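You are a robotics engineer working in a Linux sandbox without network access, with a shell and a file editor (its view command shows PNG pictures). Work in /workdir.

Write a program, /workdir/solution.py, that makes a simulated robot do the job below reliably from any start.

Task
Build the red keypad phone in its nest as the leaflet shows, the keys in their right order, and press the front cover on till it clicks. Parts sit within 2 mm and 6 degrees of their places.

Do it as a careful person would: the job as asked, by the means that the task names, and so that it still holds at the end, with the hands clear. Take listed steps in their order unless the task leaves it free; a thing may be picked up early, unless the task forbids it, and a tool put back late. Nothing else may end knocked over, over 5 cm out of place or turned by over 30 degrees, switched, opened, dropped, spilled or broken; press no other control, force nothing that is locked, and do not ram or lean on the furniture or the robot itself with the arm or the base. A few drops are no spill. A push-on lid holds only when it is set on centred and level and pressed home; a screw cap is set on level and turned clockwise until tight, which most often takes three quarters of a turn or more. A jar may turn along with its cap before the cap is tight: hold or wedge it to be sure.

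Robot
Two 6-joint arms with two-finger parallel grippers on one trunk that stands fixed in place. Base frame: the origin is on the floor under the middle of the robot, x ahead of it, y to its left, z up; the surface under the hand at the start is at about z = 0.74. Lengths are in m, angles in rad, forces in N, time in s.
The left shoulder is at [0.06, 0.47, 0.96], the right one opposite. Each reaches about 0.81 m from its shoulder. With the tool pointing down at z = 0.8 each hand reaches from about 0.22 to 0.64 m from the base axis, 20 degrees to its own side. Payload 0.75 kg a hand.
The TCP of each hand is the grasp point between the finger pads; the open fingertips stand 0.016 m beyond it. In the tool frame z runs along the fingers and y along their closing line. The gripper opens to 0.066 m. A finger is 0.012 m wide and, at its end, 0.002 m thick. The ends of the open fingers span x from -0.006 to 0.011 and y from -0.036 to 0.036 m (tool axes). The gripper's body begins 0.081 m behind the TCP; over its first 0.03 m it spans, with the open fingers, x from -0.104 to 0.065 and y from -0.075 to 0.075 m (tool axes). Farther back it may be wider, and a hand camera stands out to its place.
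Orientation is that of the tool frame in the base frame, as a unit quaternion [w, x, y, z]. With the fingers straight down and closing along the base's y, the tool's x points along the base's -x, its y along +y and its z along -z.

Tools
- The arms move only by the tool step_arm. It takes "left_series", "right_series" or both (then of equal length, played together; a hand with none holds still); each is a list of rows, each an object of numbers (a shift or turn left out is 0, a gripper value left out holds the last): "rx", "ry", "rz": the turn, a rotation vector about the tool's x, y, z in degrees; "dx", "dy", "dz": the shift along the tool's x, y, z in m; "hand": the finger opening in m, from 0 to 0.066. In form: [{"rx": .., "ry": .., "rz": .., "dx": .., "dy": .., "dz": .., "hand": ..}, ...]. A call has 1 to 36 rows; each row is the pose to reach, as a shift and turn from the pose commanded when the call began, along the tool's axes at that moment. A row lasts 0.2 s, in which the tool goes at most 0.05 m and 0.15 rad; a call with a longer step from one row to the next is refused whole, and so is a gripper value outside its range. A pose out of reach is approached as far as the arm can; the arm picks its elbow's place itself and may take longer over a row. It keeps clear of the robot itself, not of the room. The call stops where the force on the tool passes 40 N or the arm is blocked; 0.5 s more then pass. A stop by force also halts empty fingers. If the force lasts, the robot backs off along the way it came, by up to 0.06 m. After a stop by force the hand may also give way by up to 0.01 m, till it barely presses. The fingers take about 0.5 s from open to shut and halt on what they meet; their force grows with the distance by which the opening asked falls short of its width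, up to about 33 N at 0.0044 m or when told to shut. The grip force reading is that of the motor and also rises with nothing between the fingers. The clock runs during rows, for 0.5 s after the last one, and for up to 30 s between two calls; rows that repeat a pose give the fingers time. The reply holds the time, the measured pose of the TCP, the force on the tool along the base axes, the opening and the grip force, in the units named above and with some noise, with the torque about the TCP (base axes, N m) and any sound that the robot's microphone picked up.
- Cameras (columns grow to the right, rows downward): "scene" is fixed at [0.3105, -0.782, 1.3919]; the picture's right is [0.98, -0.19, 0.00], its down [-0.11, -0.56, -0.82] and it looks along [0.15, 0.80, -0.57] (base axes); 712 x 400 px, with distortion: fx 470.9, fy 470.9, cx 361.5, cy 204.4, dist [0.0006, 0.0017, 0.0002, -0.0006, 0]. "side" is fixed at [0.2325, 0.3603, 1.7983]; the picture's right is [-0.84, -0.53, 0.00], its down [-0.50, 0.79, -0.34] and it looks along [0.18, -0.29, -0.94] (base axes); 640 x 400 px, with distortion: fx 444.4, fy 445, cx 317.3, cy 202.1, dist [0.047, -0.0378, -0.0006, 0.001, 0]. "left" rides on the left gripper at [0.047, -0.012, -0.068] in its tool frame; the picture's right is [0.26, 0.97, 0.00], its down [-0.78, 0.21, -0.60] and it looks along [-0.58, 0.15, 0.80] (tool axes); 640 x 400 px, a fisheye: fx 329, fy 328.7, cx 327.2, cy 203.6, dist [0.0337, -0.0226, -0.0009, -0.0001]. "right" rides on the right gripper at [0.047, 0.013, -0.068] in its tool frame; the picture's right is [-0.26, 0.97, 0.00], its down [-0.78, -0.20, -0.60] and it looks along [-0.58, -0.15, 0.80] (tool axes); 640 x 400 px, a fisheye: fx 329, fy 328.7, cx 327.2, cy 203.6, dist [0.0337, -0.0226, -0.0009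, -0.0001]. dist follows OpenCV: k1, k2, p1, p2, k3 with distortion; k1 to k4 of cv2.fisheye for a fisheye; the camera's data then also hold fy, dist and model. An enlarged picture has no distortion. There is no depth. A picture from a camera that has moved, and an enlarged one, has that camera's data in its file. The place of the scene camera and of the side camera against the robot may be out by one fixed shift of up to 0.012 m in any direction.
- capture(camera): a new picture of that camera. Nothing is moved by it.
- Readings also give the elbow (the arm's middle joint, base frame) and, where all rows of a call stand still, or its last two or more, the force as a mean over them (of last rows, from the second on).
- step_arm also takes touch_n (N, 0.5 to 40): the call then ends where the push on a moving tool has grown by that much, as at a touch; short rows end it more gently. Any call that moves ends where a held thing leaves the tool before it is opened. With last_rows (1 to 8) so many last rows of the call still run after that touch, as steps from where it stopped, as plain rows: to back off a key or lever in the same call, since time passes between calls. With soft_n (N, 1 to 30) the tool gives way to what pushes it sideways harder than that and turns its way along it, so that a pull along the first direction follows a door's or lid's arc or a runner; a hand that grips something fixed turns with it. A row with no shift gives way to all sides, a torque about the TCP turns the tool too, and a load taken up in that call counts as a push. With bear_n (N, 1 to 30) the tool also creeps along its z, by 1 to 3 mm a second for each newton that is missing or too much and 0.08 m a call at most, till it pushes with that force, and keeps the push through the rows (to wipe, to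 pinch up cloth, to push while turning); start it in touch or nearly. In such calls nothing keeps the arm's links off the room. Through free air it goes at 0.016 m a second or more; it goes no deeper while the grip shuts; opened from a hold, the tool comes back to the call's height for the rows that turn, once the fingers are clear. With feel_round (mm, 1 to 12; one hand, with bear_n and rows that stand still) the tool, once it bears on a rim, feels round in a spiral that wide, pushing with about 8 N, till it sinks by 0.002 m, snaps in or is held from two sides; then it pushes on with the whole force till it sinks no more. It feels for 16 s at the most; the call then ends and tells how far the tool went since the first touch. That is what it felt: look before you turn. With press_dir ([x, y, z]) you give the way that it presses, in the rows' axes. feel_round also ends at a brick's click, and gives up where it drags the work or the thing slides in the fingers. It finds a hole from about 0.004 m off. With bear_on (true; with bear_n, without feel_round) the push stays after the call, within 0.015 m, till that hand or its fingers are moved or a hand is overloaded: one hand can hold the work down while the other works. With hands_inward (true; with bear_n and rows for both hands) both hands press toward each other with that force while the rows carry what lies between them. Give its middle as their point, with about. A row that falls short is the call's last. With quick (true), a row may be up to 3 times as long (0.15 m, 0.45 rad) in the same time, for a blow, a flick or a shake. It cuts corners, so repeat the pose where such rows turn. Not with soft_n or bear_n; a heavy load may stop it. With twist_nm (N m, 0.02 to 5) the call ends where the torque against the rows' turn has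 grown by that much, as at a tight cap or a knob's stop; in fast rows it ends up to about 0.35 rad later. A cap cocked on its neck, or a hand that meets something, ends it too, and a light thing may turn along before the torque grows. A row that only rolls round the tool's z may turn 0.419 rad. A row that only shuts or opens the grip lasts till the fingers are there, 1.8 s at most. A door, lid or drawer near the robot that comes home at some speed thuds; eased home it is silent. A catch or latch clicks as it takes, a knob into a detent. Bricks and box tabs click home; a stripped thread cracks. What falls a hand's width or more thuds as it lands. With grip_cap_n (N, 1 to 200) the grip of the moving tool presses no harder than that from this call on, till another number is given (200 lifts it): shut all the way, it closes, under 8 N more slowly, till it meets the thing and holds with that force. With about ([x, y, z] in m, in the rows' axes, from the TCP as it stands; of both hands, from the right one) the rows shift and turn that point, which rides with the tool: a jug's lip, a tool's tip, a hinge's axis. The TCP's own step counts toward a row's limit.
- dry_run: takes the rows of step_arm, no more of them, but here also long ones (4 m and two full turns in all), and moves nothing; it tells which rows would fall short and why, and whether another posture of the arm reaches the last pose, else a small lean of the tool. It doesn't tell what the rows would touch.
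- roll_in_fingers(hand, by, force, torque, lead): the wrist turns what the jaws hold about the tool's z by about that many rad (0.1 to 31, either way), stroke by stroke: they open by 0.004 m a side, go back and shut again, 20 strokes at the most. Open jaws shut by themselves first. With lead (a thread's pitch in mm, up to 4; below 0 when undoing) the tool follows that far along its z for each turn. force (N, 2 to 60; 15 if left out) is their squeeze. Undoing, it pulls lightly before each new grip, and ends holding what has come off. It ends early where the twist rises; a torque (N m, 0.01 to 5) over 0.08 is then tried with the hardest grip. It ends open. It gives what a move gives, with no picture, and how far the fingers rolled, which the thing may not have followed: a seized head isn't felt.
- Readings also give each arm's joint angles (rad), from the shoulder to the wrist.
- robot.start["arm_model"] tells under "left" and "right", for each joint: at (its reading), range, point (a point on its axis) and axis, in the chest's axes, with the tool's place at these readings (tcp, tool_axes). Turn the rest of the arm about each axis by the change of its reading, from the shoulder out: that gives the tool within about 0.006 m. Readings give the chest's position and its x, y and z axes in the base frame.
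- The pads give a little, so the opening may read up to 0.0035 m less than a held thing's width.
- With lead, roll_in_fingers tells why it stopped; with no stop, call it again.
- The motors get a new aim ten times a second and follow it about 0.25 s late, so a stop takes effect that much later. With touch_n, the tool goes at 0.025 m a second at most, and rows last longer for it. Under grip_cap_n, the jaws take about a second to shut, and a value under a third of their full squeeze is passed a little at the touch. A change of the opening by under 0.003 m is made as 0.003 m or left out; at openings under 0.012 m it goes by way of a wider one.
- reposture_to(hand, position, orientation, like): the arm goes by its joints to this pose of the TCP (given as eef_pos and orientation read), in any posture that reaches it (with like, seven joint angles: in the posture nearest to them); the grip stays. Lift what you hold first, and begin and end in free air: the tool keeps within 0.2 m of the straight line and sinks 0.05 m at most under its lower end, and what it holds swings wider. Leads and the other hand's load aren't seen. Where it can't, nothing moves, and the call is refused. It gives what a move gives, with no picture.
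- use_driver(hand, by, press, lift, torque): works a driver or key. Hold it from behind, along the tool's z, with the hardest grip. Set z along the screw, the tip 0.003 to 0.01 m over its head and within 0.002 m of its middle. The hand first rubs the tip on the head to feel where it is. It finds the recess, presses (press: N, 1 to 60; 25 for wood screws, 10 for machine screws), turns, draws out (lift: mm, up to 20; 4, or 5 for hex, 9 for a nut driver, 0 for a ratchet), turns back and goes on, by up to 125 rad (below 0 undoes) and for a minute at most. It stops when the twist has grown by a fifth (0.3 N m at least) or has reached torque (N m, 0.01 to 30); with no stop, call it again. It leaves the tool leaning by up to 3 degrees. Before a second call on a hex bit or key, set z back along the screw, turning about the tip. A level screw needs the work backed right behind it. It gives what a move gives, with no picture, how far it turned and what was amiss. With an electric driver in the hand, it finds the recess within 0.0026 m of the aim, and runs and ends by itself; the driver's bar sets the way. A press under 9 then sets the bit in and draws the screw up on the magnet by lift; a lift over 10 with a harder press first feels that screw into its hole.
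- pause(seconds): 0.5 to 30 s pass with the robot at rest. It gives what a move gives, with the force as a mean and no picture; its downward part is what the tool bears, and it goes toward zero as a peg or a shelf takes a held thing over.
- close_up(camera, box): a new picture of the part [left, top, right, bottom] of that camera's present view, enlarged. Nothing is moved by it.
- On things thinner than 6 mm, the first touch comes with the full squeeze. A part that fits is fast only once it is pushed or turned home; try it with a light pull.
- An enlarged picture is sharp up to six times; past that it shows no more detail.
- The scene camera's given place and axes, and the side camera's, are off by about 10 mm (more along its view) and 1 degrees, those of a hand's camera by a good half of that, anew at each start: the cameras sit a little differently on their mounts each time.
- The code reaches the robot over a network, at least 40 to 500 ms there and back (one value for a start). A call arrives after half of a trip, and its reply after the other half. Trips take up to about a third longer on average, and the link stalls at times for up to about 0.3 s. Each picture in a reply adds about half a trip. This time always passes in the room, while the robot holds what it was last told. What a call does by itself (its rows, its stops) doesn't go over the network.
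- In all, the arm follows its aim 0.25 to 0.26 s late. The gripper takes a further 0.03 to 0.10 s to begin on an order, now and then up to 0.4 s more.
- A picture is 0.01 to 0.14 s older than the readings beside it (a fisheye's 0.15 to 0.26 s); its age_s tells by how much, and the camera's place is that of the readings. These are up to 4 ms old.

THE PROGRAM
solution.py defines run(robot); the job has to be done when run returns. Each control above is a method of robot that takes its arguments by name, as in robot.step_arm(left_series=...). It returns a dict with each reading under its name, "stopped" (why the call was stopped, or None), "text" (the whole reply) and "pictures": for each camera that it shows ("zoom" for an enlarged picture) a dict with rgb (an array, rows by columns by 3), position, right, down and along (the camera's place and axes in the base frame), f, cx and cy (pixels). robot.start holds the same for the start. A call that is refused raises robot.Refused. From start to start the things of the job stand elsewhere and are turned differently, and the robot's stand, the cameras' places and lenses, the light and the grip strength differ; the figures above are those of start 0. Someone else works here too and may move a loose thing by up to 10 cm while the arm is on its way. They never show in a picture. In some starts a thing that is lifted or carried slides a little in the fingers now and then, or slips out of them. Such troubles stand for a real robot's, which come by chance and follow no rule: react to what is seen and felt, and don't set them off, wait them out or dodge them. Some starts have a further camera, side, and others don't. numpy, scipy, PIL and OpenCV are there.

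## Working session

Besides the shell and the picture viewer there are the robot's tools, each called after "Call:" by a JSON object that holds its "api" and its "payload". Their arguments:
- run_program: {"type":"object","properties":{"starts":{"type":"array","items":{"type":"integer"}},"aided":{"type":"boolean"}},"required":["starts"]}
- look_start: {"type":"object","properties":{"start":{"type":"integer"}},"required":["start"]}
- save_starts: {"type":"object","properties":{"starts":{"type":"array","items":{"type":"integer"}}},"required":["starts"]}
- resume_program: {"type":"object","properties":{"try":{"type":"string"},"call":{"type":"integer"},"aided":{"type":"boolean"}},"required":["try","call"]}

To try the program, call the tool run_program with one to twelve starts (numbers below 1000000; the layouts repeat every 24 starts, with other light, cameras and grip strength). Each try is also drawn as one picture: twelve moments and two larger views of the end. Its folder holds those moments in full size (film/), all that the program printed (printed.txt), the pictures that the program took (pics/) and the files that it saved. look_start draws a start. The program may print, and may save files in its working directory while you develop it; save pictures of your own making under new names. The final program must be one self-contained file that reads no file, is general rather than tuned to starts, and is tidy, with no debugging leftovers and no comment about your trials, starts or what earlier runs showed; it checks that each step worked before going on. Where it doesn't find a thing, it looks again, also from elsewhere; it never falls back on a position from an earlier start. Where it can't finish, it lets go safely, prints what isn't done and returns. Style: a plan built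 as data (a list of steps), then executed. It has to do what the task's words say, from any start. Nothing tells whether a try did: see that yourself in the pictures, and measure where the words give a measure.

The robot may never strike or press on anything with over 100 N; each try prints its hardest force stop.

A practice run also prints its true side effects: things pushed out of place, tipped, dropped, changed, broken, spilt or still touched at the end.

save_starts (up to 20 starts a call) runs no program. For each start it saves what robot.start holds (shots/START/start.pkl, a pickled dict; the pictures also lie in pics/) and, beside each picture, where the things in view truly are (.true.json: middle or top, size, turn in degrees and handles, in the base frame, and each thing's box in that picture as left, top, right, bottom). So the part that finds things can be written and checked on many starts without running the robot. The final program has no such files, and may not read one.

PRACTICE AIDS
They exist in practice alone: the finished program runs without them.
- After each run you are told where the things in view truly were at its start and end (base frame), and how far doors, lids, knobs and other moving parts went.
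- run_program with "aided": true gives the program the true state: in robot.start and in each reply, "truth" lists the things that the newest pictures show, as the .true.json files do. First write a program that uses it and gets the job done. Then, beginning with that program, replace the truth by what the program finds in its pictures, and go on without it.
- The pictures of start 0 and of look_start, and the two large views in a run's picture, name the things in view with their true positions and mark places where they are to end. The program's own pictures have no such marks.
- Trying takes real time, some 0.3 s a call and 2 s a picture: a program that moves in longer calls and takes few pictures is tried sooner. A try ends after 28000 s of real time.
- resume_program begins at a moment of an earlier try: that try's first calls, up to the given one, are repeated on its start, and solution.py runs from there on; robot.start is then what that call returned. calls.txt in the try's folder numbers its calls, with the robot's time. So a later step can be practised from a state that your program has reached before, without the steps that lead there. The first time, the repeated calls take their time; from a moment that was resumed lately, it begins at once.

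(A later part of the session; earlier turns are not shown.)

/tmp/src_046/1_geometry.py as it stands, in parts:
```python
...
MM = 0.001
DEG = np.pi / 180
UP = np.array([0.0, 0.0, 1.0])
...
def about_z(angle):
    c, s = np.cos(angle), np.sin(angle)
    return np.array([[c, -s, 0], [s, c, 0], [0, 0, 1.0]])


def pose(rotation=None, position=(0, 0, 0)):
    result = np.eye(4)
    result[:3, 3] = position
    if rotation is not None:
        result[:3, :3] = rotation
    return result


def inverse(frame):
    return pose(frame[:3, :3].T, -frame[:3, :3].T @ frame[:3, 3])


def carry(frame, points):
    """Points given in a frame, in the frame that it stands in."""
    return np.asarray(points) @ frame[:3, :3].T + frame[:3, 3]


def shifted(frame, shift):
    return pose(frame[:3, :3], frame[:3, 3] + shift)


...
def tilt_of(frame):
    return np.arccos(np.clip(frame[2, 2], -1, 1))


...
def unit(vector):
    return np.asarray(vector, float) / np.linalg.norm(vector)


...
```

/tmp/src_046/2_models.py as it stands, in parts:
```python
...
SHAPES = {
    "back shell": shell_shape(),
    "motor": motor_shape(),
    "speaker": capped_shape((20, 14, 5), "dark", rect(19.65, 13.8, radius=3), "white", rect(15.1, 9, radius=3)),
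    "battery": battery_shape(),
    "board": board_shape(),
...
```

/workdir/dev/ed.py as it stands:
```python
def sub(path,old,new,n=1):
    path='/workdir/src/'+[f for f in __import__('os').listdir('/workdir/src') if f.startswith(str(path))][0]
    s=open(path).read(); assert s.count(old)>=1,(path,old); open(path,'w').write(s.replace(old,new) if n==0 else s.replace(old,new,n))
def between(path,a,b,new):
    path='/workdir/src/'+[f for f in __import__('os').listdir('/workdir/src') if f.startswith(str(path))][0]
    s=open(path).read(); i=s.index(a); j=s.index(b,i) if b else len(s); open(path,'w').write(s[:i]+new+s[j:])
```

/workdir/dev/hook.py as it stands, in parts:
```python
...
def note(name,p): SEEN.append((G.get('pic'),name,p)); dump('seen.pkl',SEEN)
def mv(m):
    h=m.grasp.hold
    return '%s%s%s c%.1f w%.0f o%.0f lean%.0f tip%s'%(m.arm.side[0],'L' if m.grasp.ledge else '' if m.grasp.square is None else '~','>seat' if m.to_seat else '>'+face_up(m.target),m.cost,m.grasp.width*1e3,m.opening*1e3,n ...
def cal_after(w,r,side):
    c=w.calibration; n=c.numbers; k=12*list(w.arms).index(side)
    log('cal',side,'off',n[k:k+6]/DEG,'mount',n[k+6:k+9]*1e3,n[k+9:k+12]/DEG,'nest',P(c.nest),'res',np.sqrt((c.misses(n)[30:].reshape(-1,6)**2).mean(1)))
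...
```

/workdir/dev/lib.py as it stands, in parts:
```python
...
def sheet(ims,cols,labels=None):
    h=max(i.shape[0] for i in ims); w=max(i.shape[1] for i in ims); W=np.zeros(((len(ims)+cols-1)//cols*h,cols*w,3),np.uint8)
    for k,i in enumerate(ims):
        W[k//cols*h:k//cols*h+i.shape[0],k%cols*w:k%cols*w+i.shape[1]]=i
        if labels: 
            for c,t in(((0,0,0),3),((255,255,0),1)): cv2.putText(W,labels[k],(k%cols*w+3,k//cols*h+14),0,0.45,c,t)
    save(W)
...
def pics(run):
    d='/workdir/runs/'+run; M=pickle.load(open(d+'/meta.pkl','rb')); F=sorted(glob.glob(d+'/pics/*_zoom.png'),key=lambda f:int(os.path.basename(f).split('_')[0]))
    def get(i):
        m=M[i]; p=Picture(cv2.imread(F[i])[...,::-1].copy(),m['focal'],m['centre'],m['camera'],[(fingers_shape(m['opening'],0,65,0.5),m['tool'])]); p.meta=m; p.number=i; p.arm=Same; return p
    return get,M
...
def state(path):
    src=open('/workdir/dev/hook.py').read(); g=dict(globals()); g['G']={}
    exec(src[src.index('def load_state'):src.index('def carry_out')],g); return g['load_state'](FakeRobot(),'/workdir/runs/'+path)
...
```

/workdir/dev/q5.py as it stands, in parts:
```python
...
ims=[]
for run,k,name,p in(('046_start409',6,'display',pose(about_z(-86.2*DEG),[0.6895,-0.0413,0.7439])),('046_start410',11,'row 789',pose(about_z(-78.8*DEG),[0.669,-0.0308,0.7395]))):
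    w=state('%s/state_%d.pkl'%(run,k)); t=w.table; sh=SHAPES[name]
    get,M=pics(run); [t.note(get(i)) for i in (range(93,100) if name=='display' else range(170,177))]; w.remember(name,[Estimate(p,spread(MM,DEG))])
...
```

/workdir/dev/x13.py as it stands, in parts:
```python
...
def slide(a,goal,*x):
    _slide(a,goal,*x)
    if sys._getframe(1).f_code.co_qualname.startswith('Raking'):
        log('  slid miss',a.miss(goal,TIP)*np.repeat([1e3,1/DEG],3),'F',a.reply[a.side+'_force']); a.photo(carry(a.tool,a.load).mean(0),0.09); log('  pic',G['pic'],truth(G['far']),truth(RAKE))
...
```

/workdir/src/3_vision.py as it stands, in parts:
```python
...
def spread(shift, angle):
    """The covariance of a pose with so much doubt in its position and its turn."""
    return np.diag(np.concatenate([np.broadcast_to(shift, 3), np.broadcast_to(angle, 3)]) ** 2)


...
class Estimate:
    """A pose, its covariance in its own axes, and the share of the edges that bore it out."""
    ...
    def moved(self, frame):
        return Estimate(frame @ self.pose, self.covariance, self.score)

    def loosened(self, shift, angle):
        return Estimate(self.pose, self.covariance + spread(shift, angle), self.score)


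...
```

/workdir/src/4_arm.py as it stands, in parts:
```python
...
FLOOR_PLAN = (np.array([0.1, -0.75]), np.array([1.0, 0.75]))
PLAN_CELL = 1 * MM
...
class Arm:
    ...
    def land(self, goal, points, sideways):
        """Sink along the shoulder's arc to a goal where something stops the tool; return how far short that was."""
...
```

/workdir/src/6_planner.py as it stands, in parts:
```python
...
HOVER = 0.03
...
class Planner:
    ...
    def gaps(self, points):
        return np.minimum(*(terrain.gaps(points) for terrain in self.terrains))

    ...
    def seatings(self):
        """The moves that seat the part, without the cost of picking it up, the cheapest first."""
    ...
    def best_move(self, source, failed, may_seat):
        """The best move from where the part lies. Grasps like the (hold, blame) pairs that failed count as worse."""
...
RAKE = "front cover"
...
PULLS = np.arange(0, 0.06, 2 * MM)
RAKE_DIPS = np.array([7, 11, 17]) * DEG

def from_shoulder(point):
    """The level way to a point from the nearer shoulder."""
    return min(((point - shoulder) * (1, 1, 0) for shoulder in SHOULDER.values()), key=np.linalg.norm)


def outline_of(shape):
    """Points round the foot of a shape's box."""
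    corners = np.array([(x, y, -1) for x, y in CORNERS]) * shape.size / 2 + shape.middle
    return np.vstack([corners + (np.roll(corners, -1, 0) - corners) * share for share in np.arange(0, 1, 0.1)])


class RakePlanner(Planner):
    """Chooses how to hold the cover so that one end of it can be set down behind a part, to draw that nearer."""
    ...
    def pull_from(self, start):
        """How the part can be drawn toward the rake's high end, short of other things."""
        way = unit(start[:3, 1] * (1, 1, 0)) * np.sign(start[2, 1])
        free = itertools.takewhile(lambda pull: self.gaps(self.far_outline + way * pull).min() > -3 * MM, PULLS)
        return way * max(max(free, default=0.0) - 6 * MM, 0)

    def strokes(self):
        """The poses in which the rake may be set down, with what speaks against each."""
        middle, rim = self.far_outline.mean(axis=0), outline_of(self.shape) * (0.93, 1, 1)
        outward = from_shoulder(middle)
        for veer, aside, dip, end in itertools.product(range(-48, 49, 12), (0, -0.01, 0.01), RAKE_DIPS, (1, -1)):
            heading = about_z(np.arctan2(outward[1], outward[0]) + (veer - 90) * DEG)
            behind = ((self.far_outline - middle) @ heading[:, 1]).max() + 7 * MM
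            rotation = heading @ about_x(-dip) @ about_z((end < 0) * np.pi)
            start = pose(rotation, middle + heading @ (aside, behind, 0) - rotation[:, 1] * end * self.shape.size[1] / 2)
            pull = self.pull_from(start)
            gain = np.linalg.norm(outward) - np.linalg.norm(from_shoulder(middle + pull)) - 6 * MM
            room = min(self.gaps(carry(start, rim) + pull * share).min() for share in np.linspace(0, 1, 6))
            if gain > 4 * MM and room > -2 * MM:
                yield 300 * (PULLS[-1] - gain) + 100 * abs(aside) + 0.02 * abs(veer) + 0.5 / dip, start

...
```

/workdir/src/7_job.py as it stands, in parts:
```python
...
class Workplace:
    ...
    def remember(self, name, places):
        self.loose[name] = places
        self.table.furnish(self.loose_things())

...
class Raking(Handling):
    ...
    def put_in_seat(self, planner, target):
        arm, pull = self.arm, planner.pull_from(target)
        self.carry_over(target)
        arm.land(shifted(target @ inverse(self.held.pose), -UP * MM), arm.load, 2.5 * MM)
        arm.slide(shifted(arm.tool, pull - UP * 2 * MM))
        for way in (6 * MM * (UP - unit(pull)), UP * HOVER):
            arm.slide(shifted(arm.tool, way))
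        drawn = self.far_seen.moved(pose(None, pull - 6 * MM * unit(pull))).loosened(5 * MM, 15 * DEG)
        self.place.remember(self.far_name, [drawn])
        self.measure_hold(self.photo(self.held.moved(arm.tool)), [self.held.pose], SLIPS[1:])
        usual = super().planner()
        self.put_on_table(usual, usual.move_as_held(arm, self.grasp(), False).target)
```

Call:
{"api": "run_program", "payload": {"starts": [409,410,4,6,7,12,21,22], "aided": true}}

```text
start 409: the program ran to its end; ended at 825 s after 434 calls; force stops 0; side effects: none; picture: runs/047_start409/film.png
truly, at the start (base frame, m): red back shell middle [0.552, 0.138, 0.746], turned -89.0 degrees; white battery middle [0.663, 0.219, 0.743], turned -66.0 degrees; ringer speaker middle [0.49, 0.232, 0.753], turned -90.0 degrees; vibration motor middle [0.49, 0.282, 0.753], turned -90.0 degrees; keypad board middle [0.601, 0.345, 0.752], turned -84.0 degrees; small display middle [0.662, -0.083, 0.749], turned -66.0 degrees; earpiece middle [0.49, 0.333, 0.753], turned -90.0 degrees; key frame middle [0.522, -0.08, 0.752], turned -102.0 degrees; call key row middle [0.59, -0.11, 0.743], turned -110.0 degrees; key row one to three middle [0.397, -0.059, 0.743], turned -123.0 degrees; key row four to six middle [0.61, -0.217, 0.743], turned -67.0 degrees; key row seven to nine middle [0.443, -0.147, 0.743], turned -126.0 degrees; star key row middle [0.565, -0.197, 0.751], turned -79.0 degrees; red front cover middle [0.651, -0.357, 0.744], turned -111.0 degrees
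truly, at the end (base frame, m): red back shell middle [0.552, 0.138, 0.746], turned -89.0 degrees; white battery middle [0.663, 0.219, 0.743], turned -66.0 degrees; ringer speaker middle [0.49, 0.232, 0.753], turned -90.0 degrees; keypad board middle [0.601, 0.345, 0.752], turned -84.0 degrees; small display middle [0.649, -0.035, 0.742], turned -76.0 degrees; key frame middle [0.522, -0.08, 0.752], turned -102.0 degrees; call key row middle [0.59, -0.11, 0.743], turned -110.0 degrees; key row one to three middle [0.397, -0.059, 0.743], turned -123.0 degrees; key row four to six middle [0.61, -0.217, 0.743], turned -67.0 degrees; key row seven to nine middle [0.443, -0.147, 0.743], turned -126.0 degrees; star key row middle [0.565, -0.197, 0.751], turned -79.0 degrees; red front cover middle [0.349, 0.067, 0.744], turned -32.0 degrees; stubby screwdriver middle [0.33, -0.807, 0.756], turned -86.0 degrees

start 410: the program ran to its end; ended at 372 s after 209 calls; force stops 0; side effects: none; picture: runs/047_start410/film.png
truly, at the start (base frame, m): red back shell middle [0.353, 0.219, 0.746], turned -13.0 degrees; white battery middle [0.547, 0.154, 0.743], turned -126.0 degrees; ringer speaker middle [0.49, 0.232, 0.753], turned -90.0 degrees; vibration motor middle [0.49, 0.282, 0.753], turned -90.0 degrees; keypad board middle [0.697, 0.32, 0.747], turned -83.0 degrees; small display middle [0.627, -0.07, 0.751], turned -91.0 degrees; earpiece middle [0.491, 0.337, 0.753], turned -88.0 degrees; key frame middle [0.537, -0.108, 0.75], turned -92.0 degrees; call key row middle [0.701, -0.149, 0.743], turned -89.0 degrees; key row one to three middle [0.393, -0.069, 0.743], turned -121.0 degrees; key row four to six middle [0.557, -0.252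, 0.743], turned -108.0 degrees; key row seven to nine middle [0.672, -0.1, 0.743], turned -81.0 degrees; star key row middle [0.416, -0.169, 0.743], turned -80.0 degrees; red front cover middle [0.632, -0.3, 0.744], turned 166.0 degrees
truly, at the end (base frame, m): red back shell middle [0.353, 0.219, 0.746], turned -13.0 degrees; white battery middle [0.547, 0.154, 0.743], turned -126.0 degrees; ringer speaker middle [0.49, 0.232, 0.753], turned -90.0 degrees; keypad board middle [0.697, 0.32, 0.747], turned -83.0 degrees; small display middle [0.627, -0.07, 0.751], turned -91.0 degrees; earpiece middle [0.491, 0.337, 0.753], turned -88.0 degrees; key frame middle [0.537, -0.108, 0.75], turned -92.0 degrees; call key row middle [0.7, -0.152, 0.743], turned -88.0 degrees; key row one to three middle [0.393, -0.069, 0.743], turned -121.0 degrees; key row four to six middle [0.557, -0.252, 0.743], turned -108.0 degrees; key row seven to nine middle [0.659, -0.124, 0.743], turned -35.0 degrees; star key row middle [0.416, -0.169, 0.743], turned -80.0 degrees; red front cover middle [0.346, 0.028, 0.744], turned 180.0 degrees; stubby screwdriver middle [0.33, -0.807, 0.756], turned -86.0 degrees

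start 4: the program ran to its end; ended at 353 s after 181 calls; force stops 0; side effects: none; picture: runs/047_start4/film.png
truly, at the start (base frame, m): red back shell middle [0.597, 0.196, 0.746], turned 12.0 degrees; white battery middle [0.577, 0.325, 0.748], turned -101.0 degrees; ringer speaker middle [0.49, 0.282, 0.753], turned -90.0 degrees; keypad board middle [0.664, 0.41, 0.749], turned -72.0 degrees; small display middle [0.609, -0.034, 0.748], turned -90.0 degrees; key frame middle [0.472, -0.02, 0.747], turned -83.0 degrees; call key row middle [0.576, -0.186, 0.743], turned -63.0 degrees; key row one to three middle [0.403, -0.035, 0.743], turned -104.0 degrees; key row four to six middle [0.682, -0.133, 0.743], turned -102.0 degrees; key row seven to nine middle [0.604, -0.11, 0.752], turned -100.0 degrees; star key row middle [0.441, -0.15, 0.743], turned -117.0 degrees; red front cover middle [0.461, -0.256, 0.744], turned 50.0 degrees; jaw screw middle [0.42, -0.745, 0.755], turned -90.0 degrees; stubby screwdriver middle [0.33, -0.757, 0.756], turned -86.0 degrees; jaw screw middle [0.42, -0.781, 0.755], turned -90.0 degrees; blue holder jaw middle [0.525, -0.768, 0.748], turned 180.0 degrees
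truly, at the end (base frame, m): red back shell middle [0.597, 0.196, 0.746], turned 12.0 degrees; white battery middle [0.577, 0.325, 0.748], turned -101.0 degrees; ringer speaker middle [0.49, 0.282, 0.753], turned -90.0 degrees; keypad board middle [0.664, 0.41, 0.749], turned -72.0 degrees; small display middle [0.609, -0.034, 0.748], turned -90.0 degrees; key frame middle [0.472, -0.02, 0.747], turned -83.0 degrees; call key row middle [0.576, -0.186, 0.743], turned -63.0 degrees; key row one to three middle [0.403, -0.035, 0.743], turned -104.0 degrees; key row four to six middle [0.682, -0.133, 0.743], turned -102.0 degrees; key row seven to nine middle [0.604, -0.11, 0.752], turned -100.0 degrees; star key row middle [0.441, -0.15, 0.743], turned -117.0 degrees; red front cover middle [0.461, -0.256, 0.744], turned 50.0 degrees; stubby screwdriver middle [0.33, -0.757, 0.756], turned -86.0 degrees; jaw screw middle [0.42, -0.745, 0.755], turned -90.0 degrees; jaw screw middle [0.42, -0.781, 0.755], turned -90.0 degrees

start 6: the program ran to its end; ended at 470 s after 222 calls; force stops 0; side effects: none; picture: runs/047_start6/film.png
truly, at the start (base frame, m): red back shell middle [0.409, 0.143, 0.746], turned -20.0 degrees; white battery middle [0.55, 0.185, 0.743], turned -120.0 degrees; ringer speaker middle [0.49, 0.232, 0.753], turned -90.0 degrees; vibration motor middle [0.49, 0.282, 0.753], turned -90.0 degrees; keypad board middle [0.594, 0.387, 0.747], turned -120.0 degrees; small display middle [0.638, -0.1, 0.753], turned -91.0 degrees; earpiece middle [0.49, 0.333, 0.753], turned -90.0 degrees; key frame middle [0.567, -0.069, 0.751], turned -91.0 degrees; call key row middle [0.614, -0.162, 0.753], turned -90.0 degrees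; key row one to three middle [0.464, -0.067, 0.743], turned -120.0 degrees; key row four to six middle [0.709, -0.18, 0.743], turned -125.0 degrees; key row seven to nine middle [0.464, -0.132, 0.743], turned -125.0 degrees; star key row middle [0.409, -0.118, 0.743], turned -91.0 degrees; red front cover middle [0.629, -0.352, 0.744], turned 1.0 degrees
truly, at the end (base frame, m): red back shell middle [0.409, 0.143, 0.746], turned -20.0 degrees; white battery middle [0.55, 0.185, 0.743], turned -120.0 degrees; ringer speaker middle [0.49, 0.232, 0.753], turned -90.0 degrees; vibration motor middle [0.49, 0.282, 0.753], turned -90.0 degrees; keypad board middle [0.594, 0.387, 0.747], turned -120.0 degrees; small display middle [0.638, -0.1, 0.753], turned -91.0 degrees; earpiece middle [0.49, 0.333, 0.753], turned -90.0 degrees; key frame middle [0.567, -0.069, 0.751], turned -91.0 degrees; call key row middle [0.614, -0.162, 0.753], turned -90.0 degrees; key row one to three middle [0.464, -0.067, 0.743], turned -120.0 degrees; key row four to six middle [0.677, -0.245, 0.743], turned -119.0 degrees; key row seven to nine middle [0.464, -0.132, 0.743], turned -125.0 degrees; star key row middle [0.409, -0.118, 0.743], turned -91.0 degrees; red front cover middle [0.341, -0.001, 0.744], turned 29.0 degrees; stubby screwdriver middle [0.33, -0.807, 0.756], turned -86.0 degrees; jaw screw middle [0.42, -0.795, 0.755], turned -90.0 degrees

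start 7: the program ran to its end; ended at 615 s after 275 calls; force stops 0; side effects: none; picture: runs/047_start7/film.png
truly, at the start (base frame, m): red back shell middle [0.358, 0.077, 0.746], turned -57.0 degrees; white battery middle [0.566, 0.136, 0.743], turned -94.0 degrees; ringer speaker middle [0.491, 0.228, 0.753], turned -90.0 degrees; vibration motor middle [0.49, 0.282, 0.753], turned -90.0 degrees; keypad board middle [0.589, 0.305, 0.749], turned -96.0 degrees; small display middle [0.629, -0.1, 0.753], turned -101.0 degrees; earpiece middle [0.49, 0.332, 0.753], turned -90.0 degrees; key frame middle [0.484, -0.086, 0.748], turned -96.0 degrees; call key row middle [0.606, -0.21, 0.745], turned -90.0 degrees; key row one to three middle [0.421, -0.113, 0.743], turned -77.0 degrees; key row four to six middle [0.684, -0.125, 0.743], turned -111.0 degrees; key row seven to nine middle [0.474, -0.212, 0.743], turned -95.0 degrees; star key row middle [0.515, -0.182, 0.754], turned -87.0 degrees; red front cover middle [0.732, -0.258, 0.744], turned 59.0 degrees
truly, at the end (base frame, m): red back shell middle [0.358, 0.077, 0.746], turned -57.0 degrees; white battery middle [0.566, 0.136, 0.743], turned -94.0 degrees; ringer speaker middle [0.491, 0.228, 0.753], turned -90.0 degrees; vibration motor middle [0.49, 0.282, 0.753], turned -90.0 degrees; keypad board middle [0.589, 0.305, 0.749], turned -96.0 degrees; small display middle [0.629, -0.1, 0.753], turned -101.0 degrees; earpiece middle [0.49, 0.332, 0.753], turned -90.0 degrees; key frame middle [0.484, -0.086, 0.748], turned -96.0 degrees; call key row middle [0.604, -0.21, 0.745], turned -90.0 degrees; key row one to three middle [0.421, -0.113, 0.743], turned -77.0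 degrees; key row four to six middle [0.667, -0.125, 0.743], turned -86.0 degrees; key row seven to nine middle [0.474, -0.212, 0.743], turned -95.0 degrees; star key row middle [0.481, -0.187, 0.754], turned -28.0 degrees; red front cover middle [0.279, 0.178, 0.744], turned 0.0 degrees; stubby screwdriver middle [0.33, -0.808, 0.756], turned -86.0 degrees

start 12: the program ran to its end; ended at 381 s after 203 calls; force stops 0; side effects: none; picture: runs/047_start12/film.png
truly, at the start (base frame, m): red back shell middle [0.336, 0.014, 0.746], turned 118.0 degrees; white battery middle [0.629, 0.184, 0.743], turned -95.0 degrees; ringer speaker middle [0.49, 0.232, 0.753], turned -90.0 degrees; vibration motor middle [0.49, 0.282, 0.753], turned -90.0 degrees; keypad board middle [0.622, 0.383, 0.741], turned -88.0 degrees; small display middle [0.607, -0.097, 0.747], turned -83.0 degrees; earpiece middle [0.49, 0.333, 0.753], turned -90.0 degrees; key frame middle [0.528, -0.088, 0.752], turned -75.0 degrees; call key row middle [0.612, -0.227, 0.743], turned -90.0 degrees; key row one to three middle [0.404, -0.148, 0.743], turned -108.0 degrees; key row four to six middle [0.681, -0.205, 0.743], turned -95.0 degrees; key row seven to nine middle [0.466, -0.07, 0.743], turned -100.0 degrees; star key row middle [0.425, -0.088, 0.743], turned -94.0 degrees; red front cover middle [0.544, -0.314, 0.744], turned 169.0 degrees
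truly, at the end (base frame, m): red back shell middle [0.336, 0.014, 0.746], turned 118.0 degrees; white battery middle [0.629, 0.184, 0.743], turned -95.0 degrees; ringer speaker middle [0.49, 0.232, 0.753], turned -90.0 degrees; keypad board middle [0.622, 0.383, 0.741], turned -88.0 degrees; small display middle [0.607, -0.097, 0.747], turned -83.0 degrees; earpiece middle [0.49, 0.333, 0.753], turned -90.0 degrees; key frame middle [0.528, -0.088, 0.752], turned -75.0 degrees; call key row middle [0.612, -0.227, 0.743], turned -90.0 degrees; key row one to three middle [0.404, -0.148, 0.743], turned -108.0 degrees; key row four to six middle [0.651, -0.225, 0.743], turned -74.0 degrees; key row seven to nine middle [0.466, -0.07, 0.743], turned -100.0 degrees; star key row middle [0.425, -0.088, 0.743], turned -94.0 degrees; red front cover middle [0.344, 0.151, 0.744], turned -178.0 degrees

start 21: the program ran to its end; ended at 423 s after 243 calls; force stops 0; side effects: none; picture: runs/047_start21/film.png
truly, at the start (base frame, m): red back shell middle [0.344, 0.062, 0.746], turned 108.0 degrees; white battery middle [0.464, 0.146, 0.743], turned -104.0 degrees; ringer speaker middle [0.49, 0.232, 0.753], turned -90.0 degrees; vibration motor middle [0.49, 0.282, 0.753], turned -90.0 degrees; keypad board middle [0.542, 0.388, 0.741], turned -96.0 degrees; small display middle [0.632, -0.08, 0.753], turned -117.0 degrees; earpiece middle [0.49, 0.332, 0.753], turned -90.0 degrees; key frame middle [0.526, -0.11, 0.749], turned -92.0 degrees; call key row middle [0.534, -0.235, 0.743], turned -65.0 degrees; key row one to three middle [0.427, -0.133, 0.743], turned -112.0 degrees; key row four to six middle [0.626, -0.234, 0.743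], turned -105.0 degrees; key row seven to nine middle [0.64, -0.173, 0.754], turned -89.0 degrees; star key row middle [0.568, -0.175, 0.754], turned -99.0 degrees; red front cover middle [0.733, -0.259, 0.744], turned 17.0 degrees
truly, at the end (base frame, m): red back shell middle [0.344, 0.062, 0.746], turned 108.0 degrees; white battery middle [0.464, 0.146, 0.743], turned -104.0 degrees; ringer speaker middle [0.49, 0.232, 0.753], turned -90.0 degrees; vibration motor middle [0.49, 0.282, 0.753], turned -90.0 degrees; keypad board middle [0.542, 0.388, 0.741], turned -96.0 degrees; small display middle [0.632, -0.08, 0.753], turned -117.0 degrees; earpiece middle [0.49, 0.332, 0.753], turned -90.0 degrees; key frame middle [0.526, -0.11, 0.749], turned -92.0 degrees; call key row middle [0.534, -0.235, 0.743], turned -65.0 degrees; key row one to three middle [0.427, -0.133, 0.743], turned -112.0 degrees; key row four to six middle [0.596, -0.249, 0.743], turned -67.0 degrees; key row seven to nine middle [0.64, -0.173, 0.754], turned -89.0 degrees; star key row middle [0.568, -0.175, 0.754], turned -99.0 degrees; red front cover middle [0.343, -0.069, 0.744], turned -180.0 degrees; stubby screwdriver middle [0.33, -0.808, 0.756], turned -86.0 degrees; jaw screw middle [0.42, -0.795, 0.755], turned -90.0 degrees

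start 22: the program ran to its end; ended at 425 s after 236 calls; force stops 0; side effects: none; picture: runs/047_start22/film.png
truly, at the start (base frame, m): red back shell middle [0.392, 0.164, 0.746], turned 156.0 degrees; white battery middle [0.653, 0.245, 0.743], turned -91.0 degrees; ringer speaker middle [0.49, 0.232, 0.753], turned -90.0 degrees; vibration motor middle [0.49, 0.282, 0.753], turned -90.0 degrees; keypad board middle [0.579, 0.312, 0.75], turned -87.0 degrees; small display middle [0.607, -0.085, 0.748], turned -85.0 degrees; earpiece middle [0.49, 0.332, 0.753], turned -90.0 degrees; key frame middle [0.4, -0.031, 0.741], turned -69.0 degrees; call key row middle [0.614, -0.214, 0.743], turned -92.0 degrees; key row one to three middle [0.38, -0.133, 0.743], turned -82.0 degrees; key row four to six middle [0.657, -0.155, 0.751], turned -76.0 degrees; key row seven to nine middle [0.567, -0.158, 0.751], turned -82.0 degrees; star key row middle [0.44, -0.163, 0.743], turned -106.0 degrees; red front cover middle [0.549, -0.359, 0.744], turned 3.0 degrees
truly, at the end (base frame, m): red back shell middle [0.392, 0.164, 0.746], turned 156.0 degrees; white battery middle [0.639, 0.258, 0.743], turned -86.0 degrees; ringer speaker middle [0.49, 0.232, 0.753], turned -90.0 degrees; keypad board middle [0.579, 0.312, 0.75], turned -87.0 degrees; small display middle [0.607, -0.085, 0.748], turned -85.0 degrees; key frame middle [0.4, -0.031, 0.741], turned -69.0 degrees; call key row middle [0.614, -0.214, 0.743], turned -92.0 degrees; key row one to three middle [0.38, -0.133, 0.743], turned -82.0 degrees; key row four to six middle [0.657, -0.155, 0.751], turned -76.0 degrees; key row seven to nine middle [0.567, -0.158, 0.751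], turned -82.0 degrees; star key row middle [0.44, -0.163, 0.743], turned -106.0 degrees; red front cover middle [0.284, -0.08, 0.744], turned -1.0 degrees; jaw screw middle [0.42, -0.795, 0.755], turned -90.0 degrees
```

```bash
cd /workdir/dev; for s in 409 410 4 6 7 12 21 22; do echo "== $s"; sed -n '/FAR/,$p' ../runs/047_start$s/log.txt | grep -E 'FAR|NOW|RAKE|plan|TROUBLE|slid|^ *[0-9]+ +[0-9.]+ +pic|Trace|Error' | sed -e 's/^ *\([0-9]*\) *[0-9.]* */\1 /' -e 's/  */ /g' -e 's/ cpu.*//' | awk '/ slid /{next} {print}' | cut -c1-135 | head -$([ $s = 409 ] && echo 34 || echo 14); done
```

```text
== 409
166 FAR display 0.761
166 plan none>drag c99 w0 o0 lean0 tip[0 0 0]
174 plan r>seat c17.0 w56 o66 lean40 tip[ -0. -53.7 5.2] tool tilt 29 [649.3 -31.7 756.1|y-40.9 t11.0]
189 > RAKE display [667.1 -11.2 744.6|y-82.3 t0.4] pull [-27.5 -31.7 0. ] T[664 -15 740|y-83 t0]
198 pic 56 T[649 -35 740|y-76 t0] T[619 -68 746|y-42 t6]
201 pic 57 T[649 -35 740|y-76 t0] T[623 -63 750|y-42 t6]
204 pic 58 T[649 -35 740|y-76 t0] T[625 -63 781|y-42 t6]
219 NOW display 0.737 T[649 -35 740|y-76 t0]
219 plan none>drag c99 w0 o0 lean0 tip[0 0 0]
228 plan r>seat c23.7 w56 o66 lean-35 tip[ -0. -54. 2.9] tool tilt 24 [628.2 -50.0 756.1|y-53.5 t11.0]
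240 > RAKE display [652.6 -32.0 744.7|y-75.2 t0.5] pull [-14.5 -10.7 0. ] T[649 -35 740|y-76 t0]
246 pic 66 T[649 -35 740|y-76 t0] T[610 -65 746|y-54 t7]
249 pic 67 T[649 -35 740|y-76 t0] T[615 -60 752|y-54 t7]
252 pic 68 T[649 -35 740|y-76 t0] T[616 -60 783|y-54 t7]
267 NOW display 0.737 T[649 -35 740|y-76 t0]
267 plan none>drag c99 w0 o0 lean0 tip[0 0 0]
276 plan r>seat c27.5 w56 o66 lean-30 tip[ -0. -53.6 6. ] tool tilt 19 [628.2 -49.9 756.1|y-53.5 t11.0]
290 > RAKE display [652.6 -31.9 744.8|y-75.2 t0.5] pull [-14.5 -10.7 0. ] T[649 -35 740|y-76 t0]
296 pic 76 T[649 -35 740|y-76 t0] T[612 -63 746|y-54 t7]
299 pic 77 T[649 -35 740|y-76 t0] T[617 -59 751|y-54 t7]
302 pic 78 T[649 -35 740|y-76 t0] T[618 -59 781|y-54 t7]
317 NOW display 0.737 T[649 -35 740|y-76 t0]
317 plan none>drag c99 w0 o0 lean0 tip[0 0 0]
326 plan r>seat c27.0 w56 o66 lean-30 tip[ -0. -54. 2.5] tool tilt 19 [628.3 -50.0 756.1|y-53.5 t11.0]
338 > RAKE display [652.7 -32.0 744.9|y-75.2 t0.5] pull [-16.1 -11.9 0. ] T[649 -35 740|y-76 t0]
346 pic 86 T[649 -35 740|y-76 t0] T[613 -62 746|y-54 t7]
349 pic 87 T[649 -35 740|y-76 t0] T[618 -58 752|y-54 t7]
352 pic 88 T[649 -35 740|y-76 t0] T[618 -57 782|y-54 t7]
367 NOW display 0.737 T[649 -35 740|y-76 t0]
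367 plan none>drag c99 w0 o0 lean0 tip[0 0 0]
376 plan r>seat c27.8 w56 o66 lean-30 tip[ -0. -54. 4.5] tool tilt 19 [628.2 -49.9 756.1|y-53.5 t11.0]
394 > RAKE display [652.6 -31.8 744.6|y-75.2 t0.4] pull [-16.1 -11.9 0. ] T[649 -35 740|y-76 t0]
400 pic 96 T[649 -35 740|y-76 t0] T[611 -64 747|y-54 t6]
403 pic 97 T[649 -35 740|y-76 t0] T[616 -59 752|y-54 t6]
== 410
150 FAR row 789 0.716
150 plan r>top c19.9 w41 o51 lean-45 tip[0. 1.3 5.2] tool tilt 30 [350.4 19.3 741.8|y30.0 t15.0]
156 plan r>seat c14.3 w56 o66 lean35 tip[ 0. 54. 2.9] tool tilt 24 [657.5 -129.8 752.5|y145.6 t11.0]
169 > RAKE row 789 [669.6 -94.5 739.3|y-80.6 t0.5] pull [-26. -38. 0.] T[672 -100 740|y-81 t0]
175 pic 51 T[659 -124 740|y-35 t0] T[633 -172 745|y145 t8]
178 pic 52 T[659 -124 740|y-35 t0] T[636 -167 751|y145 t8]
181 pic 53 T[659 -124 740|y-35 t0] T[636 -168 782|y145 t8]
196 NOW row 789 0.693 T[659 -124 740|y-35 t0]
== 4
155 FAR row 456 0.710
155 plan r~>top c17.7 w9 o23 lean33 tip[10.5 0.2 6. ] tool tilt 37 [350.0 20.0 741.5|y-120.0 t0.0]
163 TROUBLE in pick Trouble the fingers do not get down beside the row 456 pic 47
171 NOW row 456 0.710 T[682 -133 740|y-102 t0]
== 6
149 FAR row 456 0.714
149 plan r~>top c16.3 w9 o25 lean33 tip[11.7 0.1 4.5] tool tilt 34 [350.0 20.0 741.5|y-60.0 t0.0]
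155 plan r>seat c17.1 w56 o66 lean-35 tip[ -0. -54. 2.9] tool tilt 18 [685.0 -198.6 759.7|y-65.7 t17.0]
165 > RAKE row 456 [710.4 -176.1 740.4|y-124.0 t0.8] pull [-40.1 -18.1 0. ] T[674 -247 740|y-122 t0]
174 pic 50 T[677 -245 740|y-119 t0] T[642 -220 743|y-66 t13]
177 pic 51 T[677 -245 740|y-119 t0] T[648 -218 748|y-66 t13]
180 pic 52 T[677 -245 740|y-119 t0] T[648 -218 780|y-66 t13]
210 NOW row 456 0.660 T[677 -245 740|y-119 t0]
== 7
148 FAR row 456 0.720
148 plan r~>top c19.3 w9 o26 lean32 tip[10.6 0.2 5.9] tool tilt 37 [370.0 -10.0 740.4|y-30.0 t0.0]
154 plan r~>top c33.0 w6 o24 lean33 tip[-24.8 -10.8 6.3] tool tilt 37 [320.0 -120.0 740.4|y-150.0 t0.0]
158 TROUBLE in sight Lost the front cover is not where it was pic 48
167 NOW row 456 0.720 T[684 -125 740|y-111 t0]
167 plan r~>top c19.4 w9 o26 lean32 tip[10.6 0.2 5.9] tool tilt 37 [370.0 -10.0 740.4|y-30.0 t0.0]
188 plan r~>top c36.5 w6 o22 lean31 tip[-25.1 -11.4 7. ] tool tilt 41 [320.0 -120.0 740.4|y-150.0 t0.0]
214 NOW row 456 0.720 T[684 -125 740|y-111 t0]
214 plan r~>top c19.3 w9 o23 lean32 tip[10.6 -0.1 5.9] tool tilt 37 [410.0 -40.0 740.4|y180.0 t0.0]
220 plan r>seat c17.9 w56 o66 lean35 tip[ -0. -54. 2.9] tool tilt 18 [650.1 -132.6 758.5|y-84.8 t17.0]
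231 > RAKE row 456 [688.4 -119.1 739.1|y-110.5 t0.8] pull [-31.9 -2.9 0. ] T[684 -125 740|y-111 t0]
239 pic 66 T[667 -125 740|y-86 t0] T[614 -140 747|y-86 t12]
242 pic 67 T[667 -125 740|y-86 t0] T[620 -138 751|y-86 t12]
245 pic 68 T[667 -125 740|y-86 t0] T[620 -137 785|y-86 t12]
== 12
147 FAR row 456 0.670
147 plan r>top c11.3 w41 o51 lean30 tip[0. 0.4 4.2] tool tilt 30 [370.0 -60.0 739.8|y-120.0 t0.0]
153 plan r>seat c9.7 w56 o66 lean30 tip[ 0. 40.5 2.5] tool tilt 13 [656.3 -243.3 757.9|y124.4 t17.0]
163 > RAKE row 456 [680.0 -215.0 738.5|y-96.2 t0.4] pull [-42.9 -29.3 0. ] T[681 -205 740|y-95 t0]
170 pic 50 T[651 -225 740|y-75 t0] T[616 -264 746|y125 t8]
173 pic 51 T[651 -225 740|y-74 t0] T[622 -261 753|y125 t8]
176 pic 52 T[651 -225 740|y-74 t0] T[622 -261 781|y124 t9]
191 NOW row 456 0.634 T[651 -225 740|y-74 t0]
== 21
159 FAR row 456 0.611
159 plan r>top c8.3 w41 o51 lean20 tip[0. 0. 3.4] tool tilt 20 [400.0 -40.0 741.9|y-120.0 t0.0]
165 plan r~>top c19.9 w10 o21 lean33 tip[ -9. -57. 4.8] tool tilt 35 [340.0 -70.0 741.9|y90.0 t0.0]
189 NOW row 456 0.611 T[626 -234 740|y-105 t0]
189 plan r>top c10.7 w41 o51 lean25 tip[0. 0. 3.8] tool tilt 25 [300.0 130.0 741.9|y0.0 t0.0]
195 plan r>seat c7.5 w56 o66 lean-15 tip[ -0. -40.5 1.3] tool tilt 2 [589.6 -247.0 760.0|y-67.2 t17.0]
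205 > RAKE row 456 [623.1 -233.0 741.9|y-104.6 t0.7] pull [-47.9 -20.2 0. ] T[626 -234 740|y-105 t0]
212 pic 60 T[596 -249 740|y-67 t0] T[545 -268 740|y-67 t13]
215 pic 61 T[596 -249 740|y-67 t0] T[551 -266 746|y-67 t13]
218 pic 62 T[596 -249 740|y-67 t0] T[552 -266 776|y-67 t13]
233 NOW row 456 0.577 T[596 -249 740|y-67 t0]
== 22
139 FAR battery 0.628
139 plan l>top c8.5 w34 o44 lean20 tip[0. 0. 2.7] tool tilt 20 [350.0 40.0 741.1|y120.0 t0.0]
147 plan r>top c24.8 w56 o66 lean5 tip[0. 0. 2.4] tool tilt 5 [280.0 -80.0 741.1|y-30.0 t0.0]
175 NOW battery 0.628 T[653 245 740|y-91 t0]
175 plan l>top c8.5 w34 o44 lean20 tip[0. 0. 2.7] tool tilt 20 [350.0 40.0 741.1|y120.0 t0.0]
183 plan l>seat c16.2 w56 o66 lean25 tip[ 0. 27. 2.1] tool tilt 8 [631.4 263.7 759.3|y45.3 t17.0]
196 > RAKE battery [647.3 247.9 739.3|y-90.7 t0.3] pull [-18.5 18.3 0. ] T[653 245 740|y-91 t0]
202 pic 53 T[639 258 740|y-86 t0] T[620 279 740|y45 t15]
205 pic 54 T[639 258 740|y-86 t0] T[624 273 747|y45 t15]
208 pic 55 T[639 258 740|y-86 t0] T[626 273 778|y45 t15]
224 NOW battery 0.611 T[639 258 740|y-86 t0]
```

```bash
cd /workdir/dev; export OMP_NUM_THREADS=1 OPENBLAS_NUM_THREADS=1; python - <<'E'
from ed import *
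sub(6,'RAKE_DIPS = np.array([7, 11, 17]) * DEG','RAKE_DIPS = np.array([8, 12, 16, 22]) * DEG\nRAKE_GAP = 6 * MM')
sub(6,'return way * max(max(free, default=0.0) - 6 * MM, 0)','return way * (max(free, default=0.0) + 0.7 * RAKE_GAP)')
sub(6,'''"""How the part can be drawn toward the rake's high end, short of other things."""''','''"""The rake's stroke toward its high end, which draws the part up to the next thing at most."""''')
sub(6,'.max() + 7 * MM','.max() + RAKE_GAP')
sub(6,'''            gain = np.linalg.norm(outward) - np.linalg.norm(from_shoulder(middle + pull)) - 6 * MM
            room = min(self.gaps(carry(start, rim) + pull * share).min() for share in np.linspace(0, 1, 6))
            if gain > 4 * MM and room > -2 * MM:
''','''            gain = np.linalg.norm(outward) - np.linalg.norm(from_shoulder(middle + pull)) - RAKE_GAP
            pressed = carry(start, rim) - np.outer(0.06 * (self.shape.size[1] / 2 - end * rim[:, 1]), UP)
            room = min(self.gaps(pressed + pull * share).min() for share in np.linspace(0, 1, 6))
            if gain > 4 * MM and room > -2 * MM:
''')
sub(7,'''        arm.land(shifted(target @ inverse(self.held.pose), -UP * MM), arm.load, 2.5 * MM)
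        arm.slide(shifted(arm.tool, pull - UP * 2 * MM))
        for way in (6 * MM * (UP - unit(pull)), UP * HOVER):
            arm.slide(shifted(arm.tool, way))
        drawn = self.far_seen.moved(pose(None, pull - 6 * MM * unit(pull))).loosened(5 * MM, 15 * DEG)
''','''        arm.land(target @ inverse(self.held.pose), arm.load, 2.5 * MM)
        for way in (pull, RAKE_GAP * (UP - unit(pull)), UP * HOVER):
            arm.slide(shifted(arm.tool, way))
        drawn = self.far_seen.moved(pose(None, pull - 2 * RAKE_GAP * unit(pull))).loosened(5 * MM, 15 * DEG)
''')
E
cat > q6.py <<'E'
from lib import *
src=open('hook.py').read(); exec(src[src.index('def mv(m)'):src.index('def cal_after')])
ims=[]
for run,k,name,p,rng,r2 in(('046_start409',6,'display',pose(about_z(-86.2*DEG),[0.6895,-0.0413,0.7439]),range(93,100),None),('046_start410',11,'row 789',pose(about_z(-78.8*DEG),[0.669,-0.0308,0.7395]),range(170,177),None),
   ('046_start409',6,'display',pose(about_z(-82.3*DEG),[0.6671,-0.0112,0.7446]),range(43,52),'047_start409'),('046_start409',6,'display',pose(about_z(-75.2*DEG),[0.6526,-0.032,0.7446]),list(range(43,52))+[60,61],'047_start409')):
    w=state('%s/state_%d.pkl'%(run,k)); t=w.table; sh=SHAPES[name]
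    get,M=pics(r2 or run); [t.note(get(i)) for i in rng]; w.remember(name,[Estimate(p,spread(MM,DEG))])
    t0=time.time(); pl=RakePlanner(w,name,p); print(name,len(pl.seats),sorted({round(tilt_of(s)/DEG) for c,s in pl.seats}))
    h=pl.terrains[0].heights; im=np.uint8(np.clip(h/0.02,0,1)[...,None]*np.ones(3)*200); im[t.nest]=(100,100,255)
    try:
        m=pl.best_move(w.loose[RAKE][0].pose,[],True); print(mv(m),len(pl.seatings),time.time()-t0)
        s=pl.seatings[0].target; pull=pl.pull_from(s)
        for shp,q,c in((sh,p,(0,255,0)),(sh,shifted(p,pull),(0,150,0)),(pl.shape,s,(255,0,0)),(pl.shape,shifted(s,pull),(150,0,0))):
            cv2.polylines(im,[np.int32((carry(q,outline_of(shp)[:4])[:,:2]-FLOOR_PLAN[0])/PLAN_CELL)[:,::-1].copy()],True,c,1)
        print('  then',np.linalg.norm(from_shoulder(p[:3,3]+pull-0.01*unit(pull))),pull*1e3)
    except Trouble as e: print(e)
    ims.append(cv2.resize(im[440:680,560:820][::-1,::-1],None,fx=1.5,fy=1.5))
sheet(ims,4)
E
python q6.py; grep -h TROUBLE ../runs/046_start4{08,10,11,12,14,15,17}/log.txt | cut -c1-130 | grep -v 'no hand'; grep ===== ../runs/046_start414/log.txt | cut -c1-40 | tr '\n' ';'
```

```text
display 68 [8, 12, 16, 22]
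r>seat c19.5 w56 o66 lean40 tip[ -0.   -52.85   6.71] tool tilt 32 [662.4 -55.1 752.3|y-43.7 t8.0] 170 8.531081676483154
  then 0.7305019229902241 [-23.26 -37.59   0.  ]
row 789 74 [8, 12, 16, 22]
r>seat c16.4 w56 o66 lean35 tip[ 0.   54.    2.87] tool tilt 23 [642.9 -59.6 753.1|y137.8 t12.0] 250 9.039622068405151
  then 0.7197424572039182 [-22.23 -38.2    0.  ]
display 80 [8, 12, 16, 22]
r>seat c16.0 w56 o66 lean45 tip[ -0.   -52.31   7.84] tool tilt 29 [649.4 -31.6 760.8|y-40.9 t16.0] 132 9.280362367630005
  then 0.7197407294618 [-34.19 -39.44   0.  ]
display 58 [8, 12, 16, 22]
r>seat c21.1 w56 o66 lean40 tip[ -0.   -53.75   5.21] tool tilt 24 [634.2 -52.8 760.8|y-41.5 t16.0] 196 6.939991474151611
  then 0.7166980662208308 [-24.29 -17.95   0.  ]
 326  527.2   TROUBLE in pick Stopped the left arm stopped: stopped in row 4 (left hand): the held thing left the tool; the comman
 420  678.0   TROUBLE in pick Trouble the fingers have missed the earpiece pic 95
 436  719.0   TROUBLE in pick Trouble the fingers have missed the earpiece pic 98
 455  774.0   TROUBLE in pick Trouble the fingers have missed the earpiece pic 101
 472  820.3   TROUBLE in pick Trouble the fingers have missed the earpiece pic 104
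 922 1611.6   TROUBLE in pick Trouble the fingers have missed the row 456 pic 177
 515  788.3   TROUBLE in put_on_table Stopped the right arm stopped: stopped in row 5 (right hand): the held thing left the tool; 
 576  896.8   TROUBLE in land Stopped the left arm stopped: out of reach pic 120
 630  981.5   TROUBLE in grip Stopped the right arm stopped: stopped in row 2 (right hand): the held thing left the tool; the comm
 652 1025.1   TROUBLE in put_on_table Stopped the right arm stopped: stopped in row 15 (right hand): the held thing left the tool;
 513  806.0   TROUBLE in sight Lost the key frame is not where it was pic 108
 327  527.9   TROUBLE in sight Lost the battery is not where it was pic 75
1166 2317.3   TROUBLE in pick Trouble the fingers have missed the earpiece pic 231
 311  522.4   TROUBLE in pick Trouble the fingers have missed the board pic 77
 476  804.0   TROUBLE in sight Lost the key frame is not where it was pic 108
 429  698.8   TROUBLE in measure_hold Lost the display is not in the fingers pic 94
 948 1661.4   TROUBLE in pick Trouble the fingers have missed the row 789 pic 167
 138  269.3 ===== 0 back shell (resume a; 178  375.6 ===== 1 motor (resume at cal; 215  441.7 ===== 2 speaker (resume at c; 262  521.6 ===== 3 battery (resume at c; 407  804.0 ===== 4 board (resume at cal; 453  900.0 ===== 5 earpiece (resume at ; 502  987.1 ===== 6 display (resume at c; 548 1086.0 ===== 7 key frame (resume at; 617 1237.0 ===== 8 call row (resume at ; 693 1400.8 ===== 9 row 123 (resume at c; 763 1525.1 ===== 10 row 456 (resume at ; 838 1679.1 ===== 11 row 789 (resume at ; 905 1823.2 ===== 12 row *0# (resume at ; 983 1950.0 ===== 13 front cover (resume;1057 2087.9 ===== 14 front cover (resume;1150 2277.4 ===== 5 earpiece (resume at ;1224 2412.0 ===== 13 front cover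 (resume;1276 2508.5 ===== 14 front cover (resume;
```

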